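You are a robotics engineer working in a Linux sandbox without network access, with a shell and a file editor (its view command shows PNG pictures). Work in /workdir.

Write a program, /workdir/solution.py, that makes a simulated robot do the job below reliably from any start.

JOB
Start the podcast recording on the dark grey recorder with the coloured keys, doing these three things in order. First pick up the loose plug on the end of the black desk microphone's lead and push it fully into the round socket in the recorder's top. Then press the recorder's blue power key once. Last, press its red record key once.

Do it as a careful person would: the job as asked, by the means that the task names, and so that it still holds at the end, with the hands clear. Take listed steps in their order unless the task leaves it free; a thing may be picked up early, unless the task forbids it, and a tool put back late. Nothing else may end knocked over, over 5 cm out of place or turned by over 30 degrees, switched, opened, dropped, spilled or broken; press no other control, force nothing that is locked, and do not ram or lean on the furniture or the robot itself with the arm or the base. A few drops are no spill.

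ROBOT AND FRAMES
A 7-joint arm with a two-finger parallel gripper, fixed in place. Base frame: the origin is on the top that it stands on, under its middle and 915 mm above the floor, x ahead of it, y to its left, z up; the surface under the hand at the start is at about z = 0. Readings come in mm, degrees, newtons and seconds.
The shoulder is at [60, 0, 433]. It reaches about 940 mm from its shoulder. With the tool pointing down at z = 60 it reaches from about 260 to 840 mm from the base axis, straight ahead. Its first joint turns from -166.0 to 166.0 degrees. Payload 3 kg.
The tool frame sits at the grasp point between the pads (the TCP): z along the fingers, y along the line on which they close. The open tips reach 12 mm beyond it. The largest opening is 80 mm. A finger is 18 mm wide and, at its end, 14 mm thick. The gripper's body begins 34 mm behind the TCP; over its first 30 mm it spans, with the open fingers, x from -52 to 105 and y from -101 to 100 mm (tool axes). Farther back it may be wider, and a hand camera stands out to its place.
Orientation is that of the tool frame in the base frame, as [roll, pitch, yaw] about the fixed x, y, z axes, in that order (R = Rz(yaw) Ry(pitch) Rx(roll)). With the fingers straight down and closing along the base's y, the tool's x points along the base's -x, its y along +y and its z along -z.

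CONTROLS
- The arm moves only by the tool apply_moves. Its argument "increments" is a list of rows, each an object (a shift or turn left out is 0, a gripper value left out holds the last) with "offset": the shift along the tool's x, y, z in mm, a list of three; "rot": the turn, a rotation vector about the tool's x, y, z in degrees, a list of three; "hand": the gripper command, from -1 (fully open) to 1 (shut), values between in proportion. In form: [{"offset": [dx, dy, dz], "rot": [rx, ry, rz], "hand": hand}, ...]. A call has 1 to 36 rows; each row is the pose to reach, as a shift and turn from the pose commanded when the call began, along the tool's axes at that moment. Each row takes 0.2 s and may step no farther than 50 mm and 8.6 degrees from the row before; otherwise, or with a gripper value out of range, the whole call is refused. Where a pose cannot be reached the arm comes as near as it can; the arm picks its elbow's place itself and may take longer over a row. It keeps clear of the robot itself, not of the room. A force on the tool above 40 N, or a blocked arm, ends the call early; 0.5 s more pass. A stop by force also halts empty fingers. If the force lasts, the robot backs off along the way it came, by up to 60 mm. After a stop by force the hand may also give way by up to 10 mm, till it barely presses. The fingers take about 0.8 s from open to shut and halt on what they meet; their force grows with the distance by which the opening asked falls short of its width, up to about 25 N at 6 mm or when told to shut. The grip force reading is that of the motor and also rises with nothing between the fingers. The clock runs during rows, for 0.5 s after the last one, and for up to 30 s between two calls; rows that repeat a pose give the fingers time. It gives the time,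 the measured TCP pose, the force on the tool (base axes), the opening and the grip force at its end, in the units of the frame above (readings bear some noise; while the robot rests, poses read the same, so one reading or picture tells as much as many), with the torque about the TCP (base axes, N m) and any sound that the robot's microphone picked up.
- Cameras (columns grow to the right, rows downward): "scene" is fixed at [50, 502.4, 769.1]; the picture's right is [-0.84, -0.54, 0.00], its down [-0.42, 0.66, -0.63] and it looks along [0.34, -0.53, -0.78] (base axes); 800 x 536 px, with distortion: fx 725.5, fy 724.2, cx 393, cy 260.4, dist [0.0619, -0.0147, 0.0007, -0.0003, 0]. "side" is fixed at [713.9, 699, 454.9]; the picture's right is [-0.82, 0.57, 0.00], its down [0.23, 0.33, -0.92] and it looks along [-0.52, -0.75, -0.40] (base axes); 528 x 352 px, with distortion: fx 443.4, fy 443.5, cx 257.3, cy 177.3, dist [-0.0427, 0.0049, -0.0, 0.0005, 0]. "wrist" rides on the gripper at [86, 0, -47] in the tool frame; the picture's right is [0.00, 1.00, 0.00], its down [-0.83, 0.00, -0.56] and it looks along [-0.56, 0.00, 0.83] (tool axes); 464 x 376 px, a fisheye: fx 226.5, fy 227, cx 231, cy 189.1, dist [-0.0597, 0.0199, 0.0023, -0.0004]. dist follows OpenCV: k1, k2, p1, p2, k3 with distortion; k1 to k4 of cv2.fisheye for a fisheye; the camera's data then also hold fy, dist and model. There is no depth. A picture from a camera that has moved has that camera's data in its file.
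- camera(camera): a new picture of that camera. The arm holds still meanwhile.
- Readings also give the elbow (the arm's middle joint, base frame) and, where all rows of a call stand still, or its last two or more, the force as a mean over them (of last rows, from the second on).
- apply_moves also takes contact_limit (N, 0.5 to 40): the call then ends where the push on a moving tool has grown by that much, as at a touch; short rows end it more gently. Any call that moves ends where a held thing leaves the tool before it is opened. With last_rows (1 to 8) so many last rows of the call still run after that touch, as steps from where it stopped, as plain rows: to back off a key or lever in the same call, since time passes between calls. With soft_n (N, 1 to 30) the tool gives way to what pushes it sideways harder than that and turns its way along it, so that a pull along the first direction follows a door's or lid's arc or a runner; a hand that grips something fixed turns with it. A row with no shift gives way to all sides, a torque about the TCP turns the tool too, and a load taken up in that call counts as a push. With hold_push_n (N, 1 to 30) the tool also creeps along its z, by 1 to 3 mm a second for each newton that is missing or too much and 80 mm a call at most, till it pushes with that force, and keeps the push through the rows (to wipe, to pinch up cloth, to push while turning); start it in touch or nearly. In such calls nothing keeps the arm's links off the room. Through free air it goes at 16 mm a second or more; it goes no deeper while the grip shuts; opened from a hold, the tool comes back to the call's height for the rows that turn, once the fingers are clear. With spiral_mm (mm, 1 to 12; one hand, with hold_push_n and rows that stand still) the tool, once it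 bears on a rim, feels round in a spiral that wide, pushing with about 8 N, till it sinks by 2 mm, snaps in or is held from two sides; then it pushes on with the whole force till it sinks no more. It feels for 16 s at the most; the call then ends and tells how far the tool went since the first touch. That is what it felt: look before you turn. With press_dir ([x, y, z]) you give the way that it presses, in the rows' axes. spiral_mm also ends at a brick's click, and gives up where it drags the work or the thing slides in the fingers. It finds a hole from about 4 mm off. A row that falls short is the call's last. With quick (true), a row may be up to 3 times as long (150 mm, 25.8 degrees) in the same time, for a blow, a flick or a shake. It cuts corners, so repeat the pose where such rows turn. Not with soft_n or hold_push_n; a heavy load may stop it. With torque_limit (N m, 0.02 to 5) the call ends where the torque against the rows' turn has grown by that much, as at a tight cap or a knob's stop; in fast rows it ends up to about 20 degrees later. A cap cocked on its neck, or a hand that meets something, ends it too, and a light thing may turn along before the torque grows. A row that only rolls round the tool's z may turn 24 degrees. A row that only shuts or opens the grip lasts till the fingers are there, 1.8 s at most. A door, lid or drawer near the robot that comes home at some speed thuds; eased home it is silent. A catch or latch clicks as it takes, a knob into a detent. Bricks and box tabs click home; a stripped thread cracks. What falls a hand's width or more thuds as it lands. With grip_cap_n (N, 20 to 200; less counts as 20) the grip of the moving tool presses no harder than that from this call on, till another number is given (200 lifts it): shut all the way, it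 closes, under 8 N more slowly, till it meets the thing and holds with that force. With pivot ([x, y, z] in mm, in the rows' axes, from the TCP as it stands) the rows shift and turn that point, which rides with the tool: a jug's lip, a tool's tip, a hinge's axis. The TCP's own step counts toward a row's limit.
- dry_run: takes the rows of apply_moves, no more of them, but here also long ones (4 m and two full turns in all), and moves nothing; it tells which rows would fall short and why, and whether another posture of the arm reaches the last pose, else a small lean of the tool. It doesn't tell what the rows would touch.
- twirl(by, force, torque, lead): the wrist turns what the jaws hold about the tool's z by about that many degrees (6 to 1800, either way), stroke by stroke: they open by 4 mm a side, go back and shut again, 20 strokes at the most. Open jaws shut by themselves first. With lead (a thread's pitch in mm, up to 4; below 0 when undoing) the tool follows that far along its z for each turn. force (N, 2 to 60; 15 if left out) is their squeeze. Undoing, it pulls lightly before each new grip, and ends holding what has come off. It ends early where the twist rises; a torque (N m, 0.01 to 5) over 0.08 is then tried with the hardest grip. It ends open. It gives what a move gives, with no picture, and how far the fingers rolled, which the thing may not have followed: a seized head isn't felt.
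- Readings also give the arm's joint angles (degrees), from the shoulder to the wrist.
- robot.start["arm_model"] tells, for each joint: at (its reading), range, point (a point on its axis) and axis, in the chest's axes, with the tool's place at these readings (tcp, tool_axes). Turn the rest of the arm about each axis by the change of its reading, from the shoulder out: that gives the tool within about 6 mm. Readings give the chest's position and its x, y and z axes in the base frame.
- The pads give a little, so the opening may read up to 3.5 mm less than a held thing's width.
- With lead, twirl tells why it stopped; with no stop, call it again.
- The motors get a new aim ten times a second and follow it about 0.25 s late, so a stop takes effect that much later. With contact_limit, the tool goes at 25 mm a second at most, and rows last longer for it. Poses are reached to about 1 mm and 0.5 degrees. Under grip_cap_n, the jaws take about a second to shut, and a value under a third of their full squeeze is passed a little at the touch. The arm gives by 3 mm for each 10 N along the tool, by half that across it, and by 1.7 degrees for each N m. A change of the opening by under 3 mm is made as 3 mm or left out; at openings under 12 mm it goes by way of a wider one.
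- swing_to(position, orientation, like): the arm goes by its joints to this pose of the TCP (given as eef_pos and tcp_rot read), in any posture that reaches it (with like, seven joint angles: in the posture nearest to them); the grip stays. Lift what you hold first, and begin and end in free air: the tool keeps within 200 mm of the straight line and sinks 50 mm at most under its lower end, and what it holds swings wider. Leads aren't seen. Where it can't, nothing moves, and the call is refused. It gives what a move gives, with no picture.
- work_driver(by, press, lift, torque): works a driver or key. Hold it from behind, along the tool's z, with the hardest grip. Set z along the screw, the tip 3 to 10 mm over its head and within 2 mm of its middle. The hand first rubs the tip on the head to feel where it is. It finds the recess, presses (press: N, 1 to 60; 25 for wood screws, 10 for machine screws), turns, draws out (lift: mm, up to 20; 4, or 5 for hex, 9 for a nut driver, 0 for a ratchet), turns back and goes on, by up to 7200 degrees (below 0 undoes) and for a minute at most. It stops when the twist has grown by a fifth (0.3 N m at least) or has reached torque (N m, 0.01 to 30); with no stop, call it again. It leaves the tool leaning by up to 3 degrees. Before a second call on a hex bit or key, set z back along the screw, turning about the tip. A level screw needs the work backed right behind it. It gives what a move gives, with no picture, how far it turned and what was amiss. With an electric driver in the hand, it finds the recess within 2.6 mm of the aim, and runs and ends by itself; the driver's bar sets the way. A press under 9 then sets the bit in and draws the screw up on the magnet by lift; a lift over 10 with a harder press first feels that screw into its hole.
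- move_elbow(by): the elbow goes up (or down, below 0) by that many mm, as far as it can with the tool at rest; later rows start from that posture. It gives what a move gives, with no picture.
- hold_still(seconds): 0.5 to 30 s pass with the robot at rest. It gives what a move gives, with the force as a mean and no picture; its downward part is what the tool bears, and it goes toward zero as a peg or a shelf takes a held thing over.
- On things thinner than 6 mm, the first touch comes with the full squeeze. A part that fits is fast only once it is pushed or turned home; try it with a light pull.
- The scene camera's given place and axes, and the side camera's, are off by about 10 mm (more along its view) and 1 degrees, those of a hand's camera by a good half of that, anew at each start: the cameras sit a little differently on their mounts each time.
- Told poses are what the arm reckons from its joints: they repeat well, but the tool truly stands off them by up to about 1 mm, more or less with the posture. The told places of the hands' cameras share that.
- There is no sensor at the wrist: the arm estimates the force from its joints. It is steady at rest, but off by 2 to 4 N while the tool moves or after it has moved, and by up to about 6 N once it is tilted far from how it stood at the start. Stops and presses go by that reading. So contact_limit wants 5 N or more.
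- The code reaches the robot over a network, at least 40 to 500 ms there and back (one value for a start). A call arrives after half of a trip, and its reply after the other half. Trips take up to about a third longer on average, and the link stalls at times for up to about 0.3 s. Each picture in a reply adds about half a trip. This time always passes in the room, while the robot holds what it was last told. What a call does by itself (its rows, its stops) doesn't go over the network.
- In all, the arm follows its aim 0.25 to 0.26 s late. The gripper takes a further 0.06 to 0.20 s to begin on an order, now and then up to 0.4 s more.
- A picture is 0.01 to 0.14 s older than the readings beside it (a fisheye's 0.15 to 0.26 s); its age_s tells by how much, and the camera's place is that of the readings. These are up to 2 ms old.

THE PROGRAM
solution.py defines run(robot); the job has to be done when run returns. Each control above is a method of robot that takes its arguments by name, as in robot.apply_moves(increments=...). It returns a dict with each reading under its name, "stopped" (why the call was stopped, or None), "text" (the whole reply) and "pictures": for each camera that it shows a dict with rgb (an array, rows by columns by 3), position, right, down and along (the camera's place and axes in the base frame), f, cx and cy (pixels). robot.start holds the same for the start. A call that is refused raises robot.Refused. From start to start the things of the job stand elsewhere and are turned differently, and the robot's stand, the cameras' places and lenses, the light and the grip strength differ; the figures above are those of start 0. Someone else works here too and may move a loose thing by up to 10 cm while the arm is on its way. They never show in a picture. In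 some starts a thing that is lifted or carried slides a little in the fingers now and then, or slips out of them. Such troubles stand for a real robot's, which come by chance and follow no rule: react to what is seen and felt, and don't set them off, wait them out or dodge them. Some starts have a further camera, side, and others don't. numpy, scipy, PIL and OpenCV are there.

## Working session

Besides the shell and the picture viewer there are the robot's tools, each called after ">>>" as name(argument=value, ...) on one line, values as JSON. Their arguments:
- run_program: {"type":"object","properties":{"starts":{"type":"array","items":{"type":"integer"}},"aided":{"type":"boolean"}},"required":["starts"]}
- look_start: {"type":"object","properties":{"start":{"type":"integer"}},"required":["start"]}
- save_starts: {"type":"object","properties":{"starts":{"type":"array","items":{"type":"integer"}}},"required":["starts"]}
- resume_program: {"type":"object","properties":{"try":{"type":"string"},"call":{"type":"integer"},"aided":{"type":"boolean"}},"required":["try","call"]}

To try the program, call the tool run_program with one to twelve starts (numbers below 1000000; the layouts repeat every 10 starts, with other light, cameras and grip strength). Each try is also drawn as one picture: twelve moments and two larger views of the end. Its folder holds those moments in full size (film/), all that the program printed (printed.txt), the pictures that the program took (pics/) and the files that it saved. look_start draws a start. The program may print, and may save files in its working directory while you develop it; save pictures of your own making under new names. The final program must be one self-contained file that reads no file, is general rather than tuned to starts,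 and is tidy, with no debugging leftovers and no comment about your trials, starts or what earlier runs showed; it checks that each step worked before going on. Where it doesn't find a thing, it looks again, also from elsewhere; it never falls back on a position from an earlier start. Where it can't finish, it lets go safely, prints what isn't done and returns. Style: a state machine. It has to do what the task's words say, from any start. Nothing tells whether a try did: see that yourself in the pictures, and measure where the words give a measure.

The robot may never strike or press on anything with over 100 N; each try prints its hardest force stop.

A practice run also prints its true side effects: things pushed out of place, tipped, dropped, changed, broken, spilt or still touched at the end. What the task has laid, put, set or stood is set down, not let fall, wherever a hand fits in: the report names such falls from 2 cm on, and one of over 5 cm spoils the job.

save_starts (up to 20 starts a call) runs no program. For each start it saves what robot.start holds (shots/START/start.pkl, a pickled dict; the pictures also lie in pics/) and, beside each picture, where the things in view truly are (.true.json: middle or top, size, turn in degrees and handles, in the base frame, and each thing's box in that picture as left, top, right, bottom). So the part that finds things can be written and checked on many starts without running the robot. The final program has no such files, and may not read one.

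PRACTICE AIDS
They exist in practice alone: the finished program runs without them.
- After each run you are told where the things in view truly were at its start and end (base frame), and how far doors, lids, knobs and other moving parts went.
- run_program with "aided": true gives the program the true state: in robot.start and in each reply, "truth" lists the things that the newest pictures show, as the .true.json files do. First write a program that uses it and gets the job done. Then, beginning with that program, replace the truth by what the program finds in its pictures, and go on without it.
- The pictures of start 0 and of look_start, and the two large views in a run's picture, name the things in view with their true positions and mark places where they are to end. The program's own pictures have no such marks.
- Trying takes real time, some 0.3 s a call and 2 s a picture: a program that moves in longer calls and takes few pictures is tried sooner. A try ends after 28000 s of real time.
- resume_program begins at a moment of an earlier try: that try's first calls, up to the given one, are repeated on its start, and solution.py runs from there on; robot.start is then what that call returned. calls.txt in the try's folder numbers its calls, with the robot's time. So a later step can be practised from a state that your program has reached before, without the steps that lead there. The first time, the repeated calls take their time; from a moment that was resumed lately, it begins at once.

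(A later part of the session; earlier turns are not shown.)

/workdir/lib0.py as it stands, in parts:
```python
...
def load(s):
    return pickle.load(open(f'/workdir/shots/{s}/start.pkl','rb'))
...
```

>>> run_program(starts=[1,3,5,6,8,9], aided=true)

```text
start 1: the program ran to its end; ended at 38 s after 24 calls; force stops 0; side effects: none; picture: runs/004_start1/film.png
truly, at the start (base frame, mm): microphone plug middle [254.0, 250.0, 26.0], turned -165.0 degrees; podcast recorder middle [502.0, 106.0, 30.0], turned -135.0 degrees; recorder power key middle [422.0, 52.0, 44.0], slid to -0.0 (shut 0.0, open 2.0); record key middle [449.0, 138.0, 44.0], slid to -0.0 (shut 0.0, open 2.0); foam windscreen middle [315.0, -39.0, 212.0], turned -135.0 degrees; lid middle [601.0, -205.0, 210.0], turned -135.0 degrees; bench disinfectant jar lid middle [502.0, -290.0, 256.0], turned -135.0 degrees; desk microphone middle [315.0, -39.0, 108.0], turned -135.0 degrees; water bottle middle [601.0, -205.0, 107.0], turned -135.0 degrees; bench disinfectant jar middle [502.0, -290.0, 118.0], turned -135.0 degrees; play key middle [392.0, 81.0, 44.0], slid to -0.0 (shut 0.0, open 2.0); erase key middle [479.0, 108.0, 44.0], slid to -0.0 (shut 0.0, open 2.0); stop key middle [421.0, 110.0, 44.0], slid to -0.0 (shut 0.0, open 2.0); podcast recorder plug middle [769.0, -133.0, 130.0], turned -135.0 degrees; glass middle [364.0, -237.0, 46.0], turned -135.0 degrees; podcast recorder cord middle [679.0, -66.0, 20.0]
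truly, at the end (base frame, mm): microphone plug middle [615.0, 151.0, 72.0], turned -102.0 degrees; podcast recorder middle [512.0, 120.0, 30.0], turned -132.0 degrees; recorder power key middle [435.0, 62.0, 44.0], slid to -0.0 (shut 0.0, open 2.0); record key middle [458.0, 149.0, 44.0], slid to -0.0 (shut 0.0, open 2.0); radio fader middle [497.0, 194.0, 51.0], slid to 1.2 (shut 0.0, open 70.0); erase key middle [489.0, 121.0, 44.0], slid to -0.0 (shut 0.0, open 2.0); desk fader middle [528.0, 228.0, 51.0], slid to 1.1 (shut 0.0, open 70.0); desk microphone cord middle [510.0, 29.0, 64.0]; stop key middle [431.0, 120.0, 44.0], slid to -0.0 (shut 0.0, open 2.0); play key middle [404.0, 90.0, 44.0], slid to -0.0 (shut 0.0, open 2.0); foam windscreen middle [316.0, -38.0, 212.0], turned -133.0 degrees; desk microphone middle [316.0, -38.0, 108.0], turned -133.0 degrees; podcast recorder cord middle [688.0, -58.0, 19.0]; lid middle [601.0, -205.0, 210.0], turned -135.0 degrees; podcast recorder plug middle [769.0, -133.0, 130.0], turned -135.0 degrees; water bottle middle [601.0, -205.0, 107.0], turned -135.0 degrees
truly, parts that move: recorder power key slides from 0 (shut) to 2 (open) mm: -0 at the start, -0 to -0 on the way, -0 at the end; record key slides from 0 (shut) to 2 (open) mm: -0 at the start, -0 to -0 on the way, -0 at the end; play key slides from 0 (shut) to 2 (open) mm: -0 at the start, -0 to -0 on the way, -0 at the end; erase key slides from 0 (shut) to 2 (open) mm: -0 at the start, -0 to -0 on the way, -0 at the end; stop key slides from 0 (shut) to 2 (open) mm: -0 at the start, -0 to -0 on the way, -0 at the end; radio fader slides from 0 (shut) to 70 (open) mm: 0 at the start, 0 to 1.2 on the way, 1.2 at the end; desk fader slides from 0 (shut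) to 70 (open) mm: 0 at the start, 0 to 1.1 on the way, 1.1 at the end; mirror light switch turns from -8 (shut) to 8 (open) degrees: 8 at the start, 8 to 8 on the way, 8 at the end
start 0.0 [480.9 -65.5 302.6] F [0.0, 0.0, 0.0] w 79.9 0.1 None | plug ([254.0, 250.0, 26.0], 4, -165.0, array([226.9, 315.5, 276.6]))
home 2.2 [445.4 163.4 302.6] F [0.0, 0.3, -0.3] w 79.9 0.2 None | plug ([254.0, 250.0, 26.0], 4, -165.0, array([191.4,  87.1, 276.4]))
high 6.7 [253.4 249.8 156.5] F [-0.7, 1.4, 1.5] w 79.9 0.0 None | plug ([254.0, 250.0, 26.0], 4, -165.0, array([ -0.4,  -0.6, 130.5]))
above 8.5 [253.7 249.7  90.8] F [0.2, 0.0, 1.7] w 33.8 0.1 None | plug ([254.0, 250.0, 26.0], 4, -165.0, array([-0.4, -0.4, 64.8]))
around 10.9 [253.6 250.2  32. ] F [-1.6, 0.5, 2.6] w 33.8 0.1 None | plug ([257.0, 248.0, 26.0], 5, -175.0, array([ 3.5, -2. ,  6. ]))
grip 13.3 [253.5 250.1  33.2] F [-1.7, 0.9, 4.0] w 18.4 23.8 None | plug ([254.0, 248.0, 25.0], 2, -176.0, array([2.1, 0.5, 8.2]))
lift 15.2 [253.3 249.1 139.4] F [0.1, -1.3, -1.9] w 18.4 24.1 None | plug ([254.0, 248.0, 131.0], 2, -176.0, array([ 1.3, -0.1,  8.4]))
rear 20.3 [625.4  81.  139.9] F [-1.4, 0.4, -1.0] w 18.4 23.7 None | plug ([627.0, 81.0, 132.0], 2, -106.0, array([1.6, 0.2, 7.9]))
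over 22.0 [605.1 130.4 110. ] F [-0.1, 0.2, 0.2] w 18.4 24.0 None | plug ([607.0, 131.0, 102.0], 2, -106.0, array([ 1.9, -0.4,  8. ]))
near 23.6 [602.7 130.   97.4] F [0.2, -0.3, 0.1] w 18.4 24.1 None | plug ([605.0, 130.0, 90.0], 2, -106.0, array([2.3, 0.3, 7.4]))
in 27.8 [603.1 131.4  78.3] F [-0.2, 0.4, 1.3] w 18.4 24.2 snap | plug ([605.0, 132.0, 70.0], 2, -106.0, array([ 1.9, -0.3,  8.3]))
['chest position: [0.1, 0.1, 432.9]', 'chest axes: [[1.0, 0.0, 0.0], [0.0, 1.0, 0.0], [0.0, 0.0, 1.0]]', 'heard: snap', 'stopped in row 5: it sank and bears again, or is held from two sides; the commanded pose is now the measured one']
open 29.8 [604.  131.   79.4] F [0.4, -1.2, 4.2] w 40.3 0.0 None | plug ([605.0, 132.0, 70.0], 3, -106.0, array([ 1. , -0.9,  9.4]))
up 32.4 [603.6 130.4 195.5] F [-2.2, -1.1, -10.2] w 40.3 0.3 None | plug ([613.0, 125.0, 140.0], 10, -105.0, array([ 8.4,  6.9, 55.5]))
end 37.2 [516.2 148.7 219.3] F [-0.5, -0.5, -0.7] w 40.3 0.2 None | plug ([615.0, 151.0, 72.0], 4, -102.0, array([-96.3, -67.9, 132.6]))

start 3: the program ran to its end; ended at 41 s after 24 calls; force stops 0; side effects: none; picture: runs/004_start3/film.png
truly, at the start (base frame, mm): microphone plug middle [56.0, 642.0, 27.0], turned 174.0 degrees; podcast recorder middle [280.0, 530.0, 30.0], turned -90.0 degrees; recorder power key middle [262.0, 435.0, 44.0], slid to -0.0 (shut 0.0, open 2.0); record key middle [220.0, 515.0, 44.0], slid to -0.0 (shut 0.0, open 2.0); foam windscreen middle [250.0, 295.0, 212.0], turned -90.0 degrees; desk microphone middle [250.0, 295.0, 108.0], turned -90.0 degrees; play key middle [220.0, 435.0, 44.0], slid to -0.0 (shut 0.0, open 2.0); desk microphone cord middle [207.0, 476.0, 46.0]; stop key middle [220.0, 475.0, 44.0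], slid to -0.0 (shut 0.0, open 2.0); erase key middle [262.0, 515.0, 44.0], slid to -0.0 (shut 0.0, open 2.0); green spray bottle trigger middle [278.0, 24.0, 190.0], turned to -0.0 degrees (shut 0.0, open 20.0); shop pomade tin middle [540.0, 290.0, 491.0], turned -90.0 degrees; shop pomade tin lid middle [540.0, 290.0, 500.0], turned -90.0 degrees; radio fader middle [218.0, 575.0, 51.0], slid to 0.0 (shut 0.0, open 70.0); bench disinfectant jar lid middle [560.0, 250.0, 256.0], turned -90.0 degrees; cutting comb middle [265.0, 150.0, 2.0], turned 0.0 degrees
truly, at the end (base frame, mm): microphone plug middle [346.0, 717.0, 10.0], turned 87.0 degrees; podcast recorder middle [280.0, 530.0, 30.0], turned -90.0 degrees; recorder power key middle [262.0, 435.0, 44.0], slid to -0.0 (shut 0.0, open 2.0); record key middle [220.0, 515.0, 44.0], slid to -0.0 (shut 0.0, open 2.0); radio fader middle [218.0, 575.0, 51.0], slid to 0.0 (shut 0.0, open 70.0); desk fader middle [218.0, 620.0, 51.0], slid to 0.0 (shut 0.0, open 70.0); erase key middle [262.0, 515.0, 44.0], slid to -0.0 (shut 0.0, open 2.0); stop key middle [220.0, 475.0, 44.0], slid to -0.0 (shut 0.0, open 2.0); play key middle [220.0, 435.0, 44.0], slid to -0.0 (shut 0.0, open 2.0); desk microphone cord middle [363.0, 505.0, 29.0]; foam windscreen middle [249.0, 297.0, 212.0], turned -86.0 degrees; desk microphone middle [249.0, 297.0, 108.0], turned -86.0 degrees; podcast recorder cord middle [527.0, 533.0, 20.0]; lid middle [570.0, 380.0, 210.0], turned -90.0 degrees; podcast recorder plug middle [638.0, 550.0, 130.0], turned -90.0 degrees; water bottle middle [570.0, 380.0, 107.0], turned -90.0 degrees
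truly, parts that move: recorder power key slides from 0 (shut) to 2 (open) mm: -0 at the start, -0 to -0 on the way, -0 at the end; record key slides from 0 (shut) to 2 (open) mm: -0 at the start, -0 to -0 on the way, -0 at the end; play key slides from 0 (shut) to 2 (open) mm: -0 at the start, -0 to -0 on the way, -0 at the end; stop key slides from 0 (shut) to 2 (open) mm: -0 at the start, -0 to -0 on the way, -0 at the end; erase key slides from 0 (shut) to 2 (open) mm: -0 at the start, -0 to -0 on the way, -0 at the end; green spray bottle trigger turns from 0 (shut) to 20 (open) degrees: -0 at the start, -0 to -0 on the way, -0 at the end; radio fader slides from 0 (shut) to 70 (open) mm: 0 at the start, 0 to 0 on the way, 0 at the end; desk fader slides from 0 (shut) to 70 (open) mm: 0 at the start, 0 to 0 on the way, 0 at the end
start 0.0 [174.9 343.6 367.5] F [0.0, 0.0, 0.0] w 80.1 0.0 None | plug ([56.0, 642.0, 27.0], 13, 174.0, array([118.9, 298.4, 340.5]))
home 2.0 [199.8 530.1 367.9] F [-1.1, -0.5, 0.7] w 80.1 0.1 None | plug ([56.0, 642.0, 27.0], 13, 174.0, array([143.8, 113.1, 340.5]))
high 6.8 [ 56.1 642.2 156.5] F [-0.5, -1.1, 1.0] w 80.1 0.1 None | plug ([56.0, 642.0, 27.0], 13, 174.0, array([  0.3,   0.4, 129.5]))
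above 8.5 [ 56.3 642.   91.9] F [0.7, -1.0, 1.4] w 34.2 0.1 None | plug ([56.0, 642.0, 27.0], 13, 174.0, array([-0.2,  0.1, 64.9]))
around 10.8 [ 56.1 641.5  33.3] F [0.4, -0.7, -0.8] w 34.2 0.0 None | plug ([56.0, 642.0, 27.0], 13, 173.0, array([-0.4, -0.3,  6.3]))
grip 13.2 [ 56.1 641.6  33.4] F [0.3, -0.4, -0.7] w 17.9 34.4 None | plug ([56.0, 642.0, 27.0], 13, 174.0, array([-0.3, -0.2,  6.4]))
lift 15.0 [ 56.5 641.3 139.4] F [2.2, -0.9, -2.4] w 17.9 33.6 None | plug ([56.0, 642.0, 133.0], 28, 177.0, array([-0.8, -0.2,  6.4]))
rear 19.1 [385.1 599.6 139.8] F [0.5, 0.0, -0.6] w 17.9 33.6 None | plug ([384.0, 599.0, 133.0], 28, -114.0, array([-1.2,  0.1,  6.8]))
over 20.6 [335.1 619.9 110.1] F [0.9, -0.7, -0.7] w 17.9 33.4 None | plug ([334.0, 620.0, 104.0], 28, -114.0, array([-0.9, -0.6,  6.1]))
near 22.1 [336.6 619.8  95.3] F [1.2, 0.0, 0.0] w 17.9 33.8 None | plug ([336.0, 620.0, 88.0], 28, -114.0, array([-0.4, -0.4,  7.3]))
in 32.7 [348.8 626.6  74.5] F [0.0, -0.5, 2.9] w 18.0 34.2 None | plug ([349.0, 627.0, 73.0], 66, -88.0, array([ 0.4, -0.3,  1.5]))
['chest position: [-0.0, 0.1, 433.2]', 'chest axes: [[1.0, 0.0, 0.0], [0.0, 1.0, 0.0], [0.0, 0.0, 1.0]]', 'stopped in row 5: it sank and bears again, or is held from two sides; the commanded pose is now the measured one']
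open 34.8 [348.8 626.6  74.4] F [-1.1, -0.5, 1.5] w 40.0 0.3 None | plug ([347.0, 636.0, 72.0], 81, 154.0, array([ 2.7, -9.2,  2.4]))
up 37.2 [335.  619.6 199.6] F [-0.3, 0.1, -0.3] w 40.0 0.0 None | plug ([346.0, 717.0, 10.0], 90, 87.0, array([ 63. , -80.6, 187.3]))
end 41.2 [259.8 570.  219.6] F [0.9, 1.0, 0.8] w 40.0 0.1 None | plug ([346.0, 717.0, 10.0], 90, 87.0, array([-180.7,  -86.3,  181.3]))

start 5: the program ran to its end; ended at 57 s after 24 calls; force stops 0; side effects: none; picture: runs/004_start5/film.png
truly, at the start (base frame, mm): microphone plug middle [297.0, 409.0, 25.0], turned 39.0 degrees; podcast recorder middle [643.0, 247.0, 30.0], turned -135.0 degrees; recorder power key middle [564.0, 193.0, 44.0], slid to -0.0 (shut 0.0, open 2.0); record key middle [590.0, 279.0, 44.0], slid to -0.0 (shut 0.0, open 2.0); desk microphone cord middle [418.0, 234.0, 34.0]
truly, at the end (base frame, mm): microphone plug middle [751.0, 273.0, 70.0], turned 68.0 degrees; podcast recorder middle [650.0, 244.0, 30.0], turned -133.0 degrees; recorder power key middle [572.0, 187.0, 44.0], slid to -0.0 (shut 0.0, open 2.0); record key middle [595.0, 274.0, 44.0], slid to -0.0 (shut 0.0, open 2.0); radio fader middle [634.0, 319.0, 51.0], slid to 0.0 (shut 0.0, open 70.0); desk fader middle [665.0, 353.0, 51.0], slid to 0.0 (shut 0.0, open 70.0); erase key middle [626.0, 246.0, 44.0], slid to -0.0 (shut 0.0, open 2.0); desk microphone cord middle [609.0, 238.0, 47.0]; stop key middle [568.0, 244.0, 44.0], slid to -0.0 (shut 0.0, open 2.0); play key middle [541.0, 215.0, 44.0], slid to -0.0 (shut 0.0, open 2.0); foam windscreen middle [440.0, 155.0, 212.0], turned -81.0 degrees; desk microphone middle [440.0, 155.0, 108.0], turned -81.0 degrees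; podcast recorder cord middle [828.0, 75.0, 19.0]; lid middle [742.0, -64.0, 210.0], turned -135.0 degrees; podcast recorder plug middle [911.0, 8.0, 130.0], turned -135.0 degrees; water bottle middle [742.0, -64.0, 107.0], turned -135.0 degrees
truly, parts that move: recorder power key slides from 0 (shut) to 2 (open) mm: -0 at the start, -0 to -0 on the way, -0 at the end; record key slides from 0 (shut) to 2 (open) mm: -0 at the start, -0 to -0 on the way, -0 at the end; radio fader slides from 0 (shut) to 70 (open) mm: 0 at the start, 0 to 0 on the way, 0 at the end; stop key slides from 0 (shut) to 2 (open) mm: -0 at the start, -0 to -0 on the way, -0 at the end; erase key slides from 0 (shut) to 2 (open) mm: -0 at the start, -0 to -0 on the way, -0 at the end; desk fader slides from 0 (shut) to 70 (open) mm: 0 at the start, 0 to 0 on the way, 0 at the end; play key slides from 0 (shut) to 2 (open) mm: -0 at the start, -0 to -0 on the way, -0 at the end; tool cabinet top drawer slides from 0 (shut) to 430 (open) mm: 0 at the start, 0 to 0 on the way, 0 at the end
start 0.0 [172.9 458.  310. ] F [0.0, 0.0, 0.0] w 80.0 0.0 None | plug ([297.0, 409.0, 25.0], 3, 39.0, array([-124.1,  -49. ,  285. ]))
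home 3.6 [586.7 303.6 309.7] F [-0.9, 0.1, -0.3] w 80.0 0.1 None | plug ([297.0, 409.0, 25.0], 3, 39.0, array([288.5, 105.4, 285.9]))
high 8.9 [296.5 408.7 154.6] F [-0.8, 0.2, -0.7] w 80.0 0.0 None | plug ([297.0, 409.0, 25.0], 3, 39.0, array([ -0.4,  -0.8, 129.6]))
above 10.9 [297.3 408.8  90.3] F [-0.1, 1.2, 0.4] w 34.0 0.0 None | plug ([297.0, 409.0, 25.0], 3, 39.0, array([-0.5, -0. , 65.3]))
around 13.6 [297.8 409.9  32.9] F [0.0, -1.6, 5.2] w 34.0 0.1 None | plug ([296.0, 410.0, 25.0], 0, 39.0, array([-1.3,  1.3,  7.9]))
grip 16.0 [297.6 409.9  32.5] F [-0.2, -0.9, 5.2] w 17.8 37.6 None | plug ([297.0, 411.0, 25.0], 0, 38.0, array([-1.2, -0.2,  7.5]))
lift 17.9 [296.7 408.6 140. ] F [1.1, -1.2, -1.3] w 17.8 37.9 None | plug ([296.0, 410.0, 132.0], 0, 38.0, array([-1.5, -0.4,  8. ]))
rear 24.4 [764.3 222.1 137.6] F [-7.3, 1.7, -3.2] w 17.8 38.1 None | plug ([763.0, 221.0, 130.0], 1, 107.0, array([-1.6,  0.6,  7.6]))
over 26.3 [745.1 272.1 110.3] F [-2.2, 0.9, -3.2] w 17.8 37.9 None | plug ([744.0, 271.0, 102.0], 1, 108.0, array([-1.4,  0.7,  8.3]))
near 28.1 [746.1 272.6  97.2] F [0.4, 0.3, -1.5] w 17.8 37.7 None | plug ([745.0, 272.0, 90.0], 1, 108.0, array([-1.2,  0.2,  7.2]))
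in 45.7 [751.7 274.6  92.1] F [-0.3, -0.2, 13.7] w 18.1 38.4 None | plug ([749.0, 274.0, 85.0], 14, 105.0, array([-2.8, -0.3,  7.1]))
['chest position: [-0.1, 0.3, 433.0]', 'chest axes: [[1.0, 0.0, 0.0003], [0.0, 1.0, 0.0001], [-0.0003, -0.0001, 1.0]]']
open 48.8 [751.5 274.5  92.2] F [-1.1, 1.4, -0.1] w 39.9 0.0 None | plug ([751.0, 273.0, 70.0], 88, 68.0, array([-1. ,  1.3, 22.2]))
up 51.1 [744.7 271.6 193.5] F [-0.8, 1.1, -0.3] w 39.9 0.1 None | plug ([751.0, 273.0, 70.0], 88, 68.0, array([  6.2,   0.8, 123.5]))
end 56.5 [656.5 289.4 214. ] F [-0.9, 0.6, -0.2] w 39.9 0.1 None | plug ([751.0, 273.0, 70.0], 88, 68.0, array([-80.1, -78.4, 131.8]))

start 6: the program ran to its end; ended at 41 s after 24 calls; force stops 0; side effects: none; picture: runs/004_start6/film.png
truly, at the start (base frame, mm): microphone plug middle [336.0, 211.0, 25.0], turned 69.0 degrees; podcast recorder middle [431.0, 35.0, 30.0], turned -135.0 degrees; recorder power key middle [351.0, -19.0, 44.0], slid to -0.0 (shut 0.0, open 2.0); record key middle [378.0, 67.0, 44.0], slid to -0.0 (shut 0.0, open 2.0); desk fader middle [451.0, 143.0, 51.0], slid to 0.0 (shut 0.0, open 70.0); radio fader middle [419.0, 111.0, 51.0], slid to 0.0 (shut 0.0, open 70.0); erase key middle [408.0, 37.0, 44.0], slid to -0.0 (shut 0.0, open 2.0); stop key middle [350.0, 39.0, 44.0], slid to -0.0 (shut 0.0, open 2.0); desk microphone cord middle [341.0, 17.0, 52.0]; foam windscreen middle [244.0, -110.0, 212.0], turned -135.0 degrees; play key middle [322.0, 11.0, 44.0], slid to -0.0 (shut 0.0, open 2.0); disinfectant refill bottle middle [566.0, -212.0, 576.0], turned -135.0 degrees
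truly, at the end (base frame, mm): microphone plug middle [533.0, 60.0, 70.0], turned 141.0 degrees; podcast recorder middle [431.0, 35.0, 30.0], turned -135.0 degrees; recorder power key middle [351.0, -19.0, 44.0], slid to -0.0 (shut 0.0, open 2.0); record key middle [378.0, 67.0, 44.0], slid to -0.0 (shut 0.0, open 2.0); radio fader middle [419.0, 111.0, 51.0], slid to 0.0 (shut 0.0, open 70.0); desk fader middle [451.0, 143.0, 51.0], slid to 0.0 (shut 0.0, open 70.0); erase key middle [408.0, 37.0, 44.0], slid to -0.0 (shut 0.0, open 2.0); stop key middle [350.0, 39.0, 44.0], slid to -0.0 (shut 0.0, open 2.0); desk microphone cord middle [456.0, -55.0, 59.0]; play key middle [322.0, 11.0, 44.0], slid to -0.0 (shut 0.0, open 2.0); foam windscreen middle [245.0, -107.0, 212.0], turned -131.0 degrees; desk microphone middle [245.0, -107.0, 108.0], turned -131.0 degrees; podcast recorder cord middle [608.0, -137.0, 20.0]; lid middle [530.0, -276.0, 210.0], turned -135.0 degrees; podcast recorder plug middle [699.0, -204.0, 130.0], turned -135.0 degrees; water bottle middle [530.0, -276.0, 107.0], turned -135.0 degrees
truly, parts that move: recorder power key slides from 0 (shut) to 2 (open) mm: -0 at the start, -0 to -0 on the way, -0 at the end; record key slides from 0 (shut) to 2 (open) mm: -0 at the start, -0 to -0 on the way, -0 at the end; desk fader slides from 0 (shut) to 70 (open) mm: 0 at the start, 0 to 0 on the way, 0 at the end; radio fader slides from 0 (shut) to 70 (open) mm: 0 at the start, 0 to 0 on the way, 0 at the end; erase key slides from 0 (shut) to 2 (open) mm: -0 at the start, -0 to -0 on the way, -0 at the end; stop key slides from 0 (shut) to 2 (open) mm: -0 at the start, -0 to -0 on the way, -0 at the end; play key slides from 0 (shut) to 2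 (open) mm: -0 at the start, -0 to -0 on the way, -0 at the end; tool cabinet top drawer slides from 0 (shut) to 430 (open) mm: 0 at the start, 0 to 0 on the way, 0 at the end
start 0.0 [491.  156.1 367.9] F [0.0, 0.0, 0.0] w 80.1 0.1 None | plug ([336.0, 211.0, 25.0], 0, 69.0, array([155. ,  54.9, 342.9]))
home 1.6 [374.1  92.1 367.6] F [2.4, 1.8, 1.1] w 80.1 0.1 None | plug ([336.0, 211.0, 25.0], 0, 69.0, array([ 39.3, 118.3, 342.7]))
high 5.9 [336.  211.1 155.4] F [2.6, -0.3, 2.6] w 80.1 0.1 None | plug ([336.0, 211.0, 25.0], 0, 69.0, array([1.000e-01, 7.000e-01, 1.304e+02]))
above 7.9 [336.1 210.8  89.9] F [0.9, 0.8, 3.1] w 33.9 0.0 None | plug ([336.0, 211.0, 25.0], 0, 69.0, array([-0.2,  0.3, 64.9]))
around 10.6 [337.  211.5  33.9] F [2.1, 1.5, 12.2] w 34.1 0.2 None | plug ([331.0, 212.0, 26.0], 11, 69.0, array([-0.7,  6. ,  7.9]))
grip 13.2 [336.3 211.5  33.9] F [1.3, 2.2, 11.7] w 18.3 25.3 None | plug ([337.0, 213.0, 26.0], 5, 73.0, array([-1.5, -0.7,  7.9]))
lift 15.2 [335.1 210.5 139.3] F [1.6, -1.7, 0.7] w 18.0 25.5 None | plug ([336.0, 213.0, 131.0], 5, 73.0, array([-2.5, -1. ,  8.3]))
rear 19.3 [554.5  10.2 139.8] F [1.7, 1.0, 0.9] w 18.0 24.6 None | plug ([552.0, 10.0, 131.0], 5, 143.0, array([-2.3,  1. ,  8.8]))
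over 21.2 [533.5  59.4 110.4] F [0.8, -0.1, -0.6] w 18.0 25.0 None | plug ([531.0, 60.0, 102.0], 5, 143.0, array([-2.6,  0.2,  8.4]))
near 23.1 [536.1  59.1  97.6] F [1.5, 0.5, -0.3] w 18.0 24.8 None | plug ([534.0, 59.0, 89.0], 5, 143.0, array([-2. ,  0.7,  8.6]))
in 30.7 [536.6  59.7  78.3] F [2.1, 0.9, 1.3] w 18.0 25.0 snap | plug ([534.0, 60.0, 70.0], 1, 141.0, array([-2.4,  0.5,  8.3]))
['chest position: [0.0, 0.1, 432.8]', 'chest axes: [[1.0, 0.0, 0.0], [0.0, 1.0, 0.0], [0.0, 0.0, 1.0]]', 'heard: snap', 'stopped in row 5: it sank and bears again, or is held from two sides; the commanded pose is now the measured one']
open 33.1 [537.2  59.9  79.5] F [2.7, 0.0, 2.2] w 40.0 0.3 None | plug ([533.0, 60.0, 70.0], 1, 141.0, array([-3.9,  1.2,  9.6]))
up 35.7 [533.4  59.7 199.1] F [2.0, -0.7, 0.1] w 40.0 0.0 None | plug ([533.0, 60.0, 70.0], 1, 141.0, array([  1.8,   0.5, 129.1]))
end 39.8 [444.5  77.9 219.1] F [1.0, 1.5, 0.7] w 40.0 0.0 None | plug ([533.0, 60.0, 70.0], 1, 141.0, array([-74.8, -74.6, 138.6]))

start 8: the program ran to its end; ended at 33 s after 24 calls; force stops 0; side effects: none; picture: runs/004_start8/film.png
truly, at the start (base frame, mm): microphone plug middle [64.0, 460.0, 25.0], turned -1.0 degrees; podcast recorder middle [230.0, 330.0, 30.0], turned -90.0 degrees; recorder power key middle [212.0, 235.0, 44.0], slid to -0.0 (shut 0.0, open 2.0); record key middle [170.0, 315.0, 44.0], slid to -0.0 (shut 0.0, open 2.0); lid middle [520.0, 180.0, 210.0], turned -90.0 degrees; foam windscreen middle [200.0, 95.0, 212.0], turned -90.0 degrees; shop pomade tin middle [490.0, 90.0, 491.0], turned -90.0 degrees; shop pomade tin lid middle [490.0, 90.0, 500.0], turned -90.0 degrees; mirror light switch middle [586.0, 480.0, 285.0],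 turned to 8.0 degrees (shut -8.0, open 8.0); bench disinfectant jar lid middle [510.0, 50.0, 256.0], turned -90.0 degrees; podcast recorder plug middle [588.0, 350.0, 130.0], turned -90.0 degrees; water bottle middle [520.0, 180.0, 107.0], turned -90.0 degrees; erase key middle [212.0, 315.0, 44.0], slid to -0.0 (shut 0.0, open 2.0); desk microphone cord middle [182.0, 278.0, 46.0]; podcast recorder cord middle [477.0, 333.0, 20.0]; stop key middle [170.0, 275.0, 44.0], slid to -0.0 (shut 0.0, open 2.0)
truly, at the end (base frame, mm): microphone plug middle [285.0, 420.0, 70.0], turned 68.0 degrees; podcast recorder middle [230.0, 330.0, 30.0], turned -90.0 degrees; recorder power key middle [212.0, 235.0, 44.0], slid to -0.0 (shut 0.0, open 2.0); record key middle [170.0, 315.0, 44.0], slid to -0.0 (shut 0.0, open 2.0); radio fader middle [168.0, 375.0, 51.0], slid to 0.0 (shut 0.0, open 70.0); desk fader middle [168.0, 420.0, 51.0], slid to 0.0 (shut 0.0, open 70.0); erase key middle [212.0, 315.0, 44.0], slid to -0.0 (shut 0.0, open 2.0); stop key middle [170.0, 275.0, 44.0], slid to -0.0 (shut 0.0, open 2.0); desk microphone cord middle [326.0, 291.0, 63.0]; play key middle [170.0, 235.0, 44.0], slid to -0.0 (shut 0.0, open 2.0); foam windscreen middle [196.0, 102.0, 212.0], turned -78.0 degrees; desk microphone middle [196.0, 102.0, 108.0], turned -78.0 degrees; podcast recorder cord middle [477.0, 333.0, 20.0]; lid middle [520.0, 180.0, 210.0], turned -90.0 degrees; podcast recorder plug middle [588.0, 350.0, 130.0], turned -90.0 degrees; water bottle middle [520.0, 180.0, 107.0], turned -90.0 degrees
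truly, parts that move: recorder power key slides from 0 (shut) to 2 (open) mm: -0 at the start, -0 to -0 on the way, -0 at the end; record key slides from 0 (shut) to 2 (open) mm: -0 at the start, -0 to -0 on the way, -0 at the end; mirror light switch turns from -8 (shut) to 8 (open) degrees: 8 at the start, 8 to 8 on the way, 8 at the end; erase key slides from 0 (shut) to 2 (open) mm: -0 at the start, -0 to -0 on the way, -0 at the end; stop key slides from 0 (shut) to 2 (open) mm: -0 at the start, -0 to -0 on the way, -0 at the end; radio fader slides from 0 (shut) to 70 (open) mm: 0 at the start, 0 to 0 on the way, 0 at the end; desk fader slides from 0 (shut) to 70 (open) mm: 0 at the start, 0 to 0 on the way, 0 at the end; play key slides from 0 (shut) to 2 (open) mm: -0 at the start, -0 to -0 on the way, -0 at the end
start 0.0 [357.2 292.7 340.4] F [0.0, 0.0, 0.0] w 80.1 0.1 None | plug ([64.0, 460.0, 25.0], 3, -1.0, array([293.2, 167.3, 315.4]))
home 2.2 [149.8 330.2 340.7] F [0.4, 1.5, 0.3] w 80.1 0.1 None | plug ([64.0, 460.0, 25.0], 3, -1.0, array([ 87.1, 129.7, 315.4]))
high 6.7 [ 64.3 461.1 155.2] F [0.5, -0.3, 0.1] w 80.1 0.0 None | plug ([64.0, 460.0, 25.0], 3, -1.0, array([  0.9,   0.7, 130.2]))
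above 8.4 [ 64.1 460.4  91. ] F [-0.8, 0.6, 0.1] w 34.3 0.1 None | plug ([64.0, 460.0, 25.0], 3, -1.0, array([ 0.4,  0.2, 66. ]))
around 10.6 [ 64.8 460.6  32.7] F [1.6, -0.1, 5.1] w 34.3 0.1 None | plug ([64.0, 461.0, 25.0], 0, -1.0, array([-0.8,  0.4,  7.7]))
grip 12.7 [ 64.  460.5  33.1] F [1.6, -0.2, 4.5] w 17.6 34.1 None | plug ([64.0, 461.0, 25.0], 0, -2.0, array([-0.4, -0.3,  8.1]))
lift 14.5 [ 64.4 460.4 139.9] F [0.4, -0.3, -1.8] w 17.6 34.3 None | plug ([64.0, 461.0, 132.0], 0, -2.0, array([-0.7, -0.1,  7.9]))
rear 17.9 [335.5 399.6 140.1] F [-0.8, 0.6, -0.1] w 18.0 34.2 None | plug ([335.0, 399.0, 132.0], 0, 68.0, array([-0.7,  0.4,  8.1]))
over 19.4 [285.1 420.1 110.6] F [-0.3, 0.1, -0.1] w 18.0 33.8 None | plug ([284.0, 420.0, 103.0], 0, 68.0, array([-1.1, -0.3,  7.6]))
near 20.8 [285.6 420.4  97. ] F [-0.6, 0.6, 0.4] w 18.0 34.0 None | plug ([285.0, 420.0, 89.0], 0, 68.0, array([-0.7,  0.2,  8. ]))
in 25.1 [286.2 420.1  77.9] F [-1.2, -0.8, 2.3] w 18.0 34.2 snap | plug ([285.0, 420.0, 70.0], 1, 68.0, array([-1.2, -0.3,  7.9]))
['chest position: [0.1, -0.1, 433.0]', 'chest axes: [[1.0, 0.0, 0.0], [0.0, 1.0, 0.0], [0.0, 0.0, 1.0]]', 'heard: snap', 'stopped in row 5: it sank and bears again, or is held from two sides; the commanded pose is now the measured one']
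open 27.1 [286.3 420.4  78.3] F [-0.7, -0.3, 4.1] w 40.0 0.0 None | plug ([285.0, 420.0, 70.0], 1, 68.0, array([-1.4, -0. ,  8.3]))
up 29.5 [284.6 419.8 199.5] F [-0.3, 0.7, -0.8] w 40.0 0.0 None | plug ([285.0, 420.0, 70.0], 1, 68.0, array([ -0. ,   0.2, 129.5]))
end 33.3 [210.3 370.  219.5] F [-0.9, -0.3, -0.4] w 40.0 0.0 None | plug ([285.0, 420.0, 70.0], 1, 68.0, array([-75. , -74.5, 138.8]))

start 9: the program ran to its end; ended at 34 s after 24 calls; force stops 0; side effects: none; picture: runs/004_start9/film.png
truly, at the start (base frame, mm): microphone plug middle [476.0, 99.0, 68.0], turned -166.0 degrees; podcast recorder middle [431.0, 35.0, 30.0], turned -135.0 degrees; recorder power key middle [351.0, -19.0, 44.0], slid to -0.0 (shut 0.0, open 2.0); record key middle [378.0, 67.0, 44.0], slid to -0.0 (shut 0.0, open 2.0); desk fader middle [451.0, 143.0, 51.0], slid to 0.0 (shut 0.0, open 70.0); radio fader middle [419.0, 111.0, 51.0], slid to 0.0 (shut 0.0, open 70.0); erase key middle [408.0, 38.0, 44.0], slid to -0.0 (shut 0.0, open 2.0); stop key middle [350.0, 39.0, 44.0], slid to -0.0 (shut 0.0, open 2.0); foam windscreen middle [244.0, -110.0, 212.0], turned -135.0 degrees; play key middle [322.0, 11.0, 44.0], slid to -0.0 (shut 0.0, open 2.0); desk microphone cord middle [406.0, -64.0, 55.0]; mirror light switch middle [789.0, -110.0, 285.0], turned to 8.0 degrees (shut -8.0, open 8.0); disinfectant refill bottle middle [566.0, -212.0, 576.0], turned -135.0 degrees; desk microphone middle [244.0, -110.0, 108.0], turned -135.0 degrees; lid middle [530.0, -276.0, 210.0], turned -135.0 degrees
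truly, at the end (base frame, mm): microphone plug middle [572.0, 65.0, 69.0], turned -171.0 degrees; podcast recorder middle [435.0, 31.0, 30.0], turned -137.0 degrees; recorder power key middle [353.0, -20.0, 44.0], slid to -0.0 (shut 0.0, open 2.0); record key middle [383.0, 65.0, 44.0], slid to -0.0 (shut 0.0, open 2.0); radio fader middle [425.0, 107.0, 51.0], slid to 0.0 (shut 0.0, open 70.0); desk fader middle [459.0, 138.0, 51.0], slid to 0.0 (shut 0.0, open 70.0); erase key middle [411.0, 34.0, 44.0], slid to -0.0 (shut 0.0, open 2.0); stop key middle [353.0, 38.0, 44.0], slid to -0.0 (shut 0.0, open 2.0); play key middle [324.0, 11.0, 44.0], slid to -0.0 (shut 0.0, open 2.0); desk microphone cord middle [443.0, -81.0, 45.0]; foam windscreen middle [244.0, -110.0, 212.0], turned -135.0 degrees; desk microphone middle [244.0, -110.0, 108.0], turned -135.0 degrees; podcast recorder cord middle [607.0, -140.0, 19.0]; lid middle [530.0, -276.0, 210.0], turned -135.0 degrees; podcast recorder plug middle [699.0, -204.0, 130.0], turned -135.0 degrees; water bottle middle [530.0, -276.0, 107.0], turned -135.0 degrees
truly, parts that move: recorder power key slides from 0 (shut) to 2 (open) mm: -0 at the start, -0 to -0 on the way, -0 at the end; record key slides from 0 (shut) to 2 (open) mm: -0 at the start, -0 to -0 on the way, -0 at the end; desk fader slides from 0 (shut) to 70 (open) mm: 0 at the start, 0 to 0 on the way, 0 at the end; radio fader slides from 0 (shut) to 70 (open) mm: 0 at the start, 0 to 0 on the way, 0 at the end; erase key slides from 0 (shut) to 2 (open) mm: -0 at the start, -0 to -0 on the way, -0 at the end; stop key slides from 0 (shut) to 2 (open) mm: -0 at the start, -0 to -0 on the way, -0 at the end; play key slides from 0 (shut) to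 2 (open) mm: -0 at the start, -0 to -0 on the way, -0 at the end; mirror light switch turns from -8 (shut) to 8 (open) degrees: 8 at the start, 8 to 8 on the way, 8 at the end
start 0.0 [465.8 132.8 357.2] F [0.0, 0.0, 0.0] w 79.9 0.1 None | plug ([476.0, 99.0, 68.0], 0, -166.0, array([ -9.6, -33.3, 289.3]))
home 1.4 [373.9  92.  356.7] F [0.9, 0.1, 0.1] w 79.9 0.0 None | plug ([476.0, 99.0, 68.0], 0, -166.0, array([-101.1,    6.8,  289.1]))
high 4.6 [476.1  98.6 197.4] F [0.5, 0.1, 1.7] w 79.9 0.0 None | plug ([476.0, 99.0, 68.0], 0, -166.0, array([ -0.5,   0.3, 129.4]))
above 6.7 [475.5  98.5 133. ] F [0.5, -0.6, 0.5] w 34.0 0.1 None | plug ([476.0, 99.0, 68.0], 0, -166.0, array([-0.7, -0.2, 65. ]))
around 9.3 [476.1  98.6  76.7] F [-2.5, -1.2, 8.5] w 34.0 0.0 None | plug ([479.0, 99.0, 69.0], 6, -166.0, array([-1.7, -2.4,  7.7]))
grip 11.9 [476.3  98.1  74.4] F [-1.0, -2.5, 2.9] w 18.2 25.3 None | plug ([480.0, 104.0, 68.0], 1, 165.0, array([-6.9, -0.6,  6.4]))
lift 13.5 [475.5  98.7 140.4] F [1.1, -0.7, -0.4] w 18.2 24.5 None | plug ([479.0, 105.0, 134.0], 1, 165.0, array([-7.2, -0.2,  6.4]))
rear 16.7 [554.4   9.4 139.8] F [-1.1, -0.2, -0.7] w 18.2 24.9 None | plug ([549.0, 15.0, 133.0], 2, -126.0, array([-7.8,  0.2,  6.8]))
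over 18.6 [533.3  59.3 110.3] F [0.4, -0.4, 0.4] w 18.2 25.2 None | plug ([527.0, 65.0, 103.0], 2, -125.0, array([-8.5,  0.7,  7.3]))
near 20.4 [539.   53.7  95.8] F [-0.6, 0.4, 0.1] w 18.2 24.9 None | plug ([533.0, 59.0, 89.0], 2, -125.0, array([-8. ,  0.8,  6.8]))
in 24.8 [541.4  53.9  77. ] F [-0.3, 0.2, 2.1] w 18.2 25.6 snap | plug ([535.0, 59.0, 71.0], 5, -125.0, array([-8. ,  1.2,  6.1]))
['chest position: [0.0, 0.1, 432.9]', 'chest axes: [[1.0, 0.0, 0.0], [0.0, 1.0, 0.0], [0.0, 0.0, 1.0]]', 'heard: snap', 'stopped in row 5: it sank and bears again, or is held from two sides; the commanded pose is now the measured one']
open 27.1 [541.8  53.5  78.6] F [-2.1, 0.4, 5.1] w 40.1 0.2 None | plug ([536.0, 59.0, 71.0], 6, -125.0, array([-7.9,  0.4,  7.7]))
up 29.6 [533.7  58.9 199.7] F [0.3, -0.2, -0.4] w 40.1 0.1 pop | plug ([572.0, 65.0, 69.0], 10, -171.0, array([ 23.3, -33.1, 130.2]))
end 32.9 [445.4  76.8 220.1] F [1.4, 0.6, 0.7] w 40.1 0.0 None | plug ([572.0, 65.0, 69.0], 10, -171.0, array([-106.3,  -98.4,  134.2]))
```

```bash
cd /workdir; cat > mont.py <<'E'
import pickle,cv2,numpy as np,sys
def tile(ims,n,w=None):
    w=w or ims[0].shape[1]; h=max(int(i.shape[0]*w/i.shape[1]) for i in ims)
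    o=[]
    for i in ims:
        r=cv2.resize(i,(w,int(i.shape[0]*w/i.shape[1])),interpolation=cv2.INTER_AREA if w<i.shape[1] else cv2.INTER_CUBIC); c=np.zeros((h,w,3),np.uint8); c[:r.shape[0]]=r; o.append(c)
    while len(o)%n: o.append(np.zeros_like(o[0]))
    return np.vstack([np.hstack(o[i:i+n]) for i in range(0,len(o),n)])
def gam(a): return (255*(np.clip(a,0,255)/255.)**0.65).astype(np.uint8)
def lab(im,t): im=im.copy(); cv2.putText(im,t,(3,18),0,.6,(255,255,0),1,cv2.LINE_AA); return im
def save(im,n='a'): cv2.imwrite(f'/workdir/view/{n}.png',im[...,::-1])
E
python3 -c "
from mont import *
ims=[]
for s in (1,3,5,9):
    L=pickle.load(open(f'runs/004_start{s}/log.pkl','rb'))
    ims+=[lab(gam(l['pic']['rgb']),f'{s} '+l['tag']) for l in L if l['cam']=='wrist' and l['tag'] in('above','lift','over','in','end')]
save(tile(ims,5,380))
ims=[]
for s in (1,3,5,6,8,9):
    L=pickle.load(open(f'runs/004_start{s}/log.pkl','rb'))
    ims+=[lab(gam(l['pic']['rgb']),f'{s} '+l['tag']) for l in L if l['cam']=='scene' and l['tag'] in('rear','end')]
save(tile(ims,4,470),'b')
"
```

```text
(no output)
```

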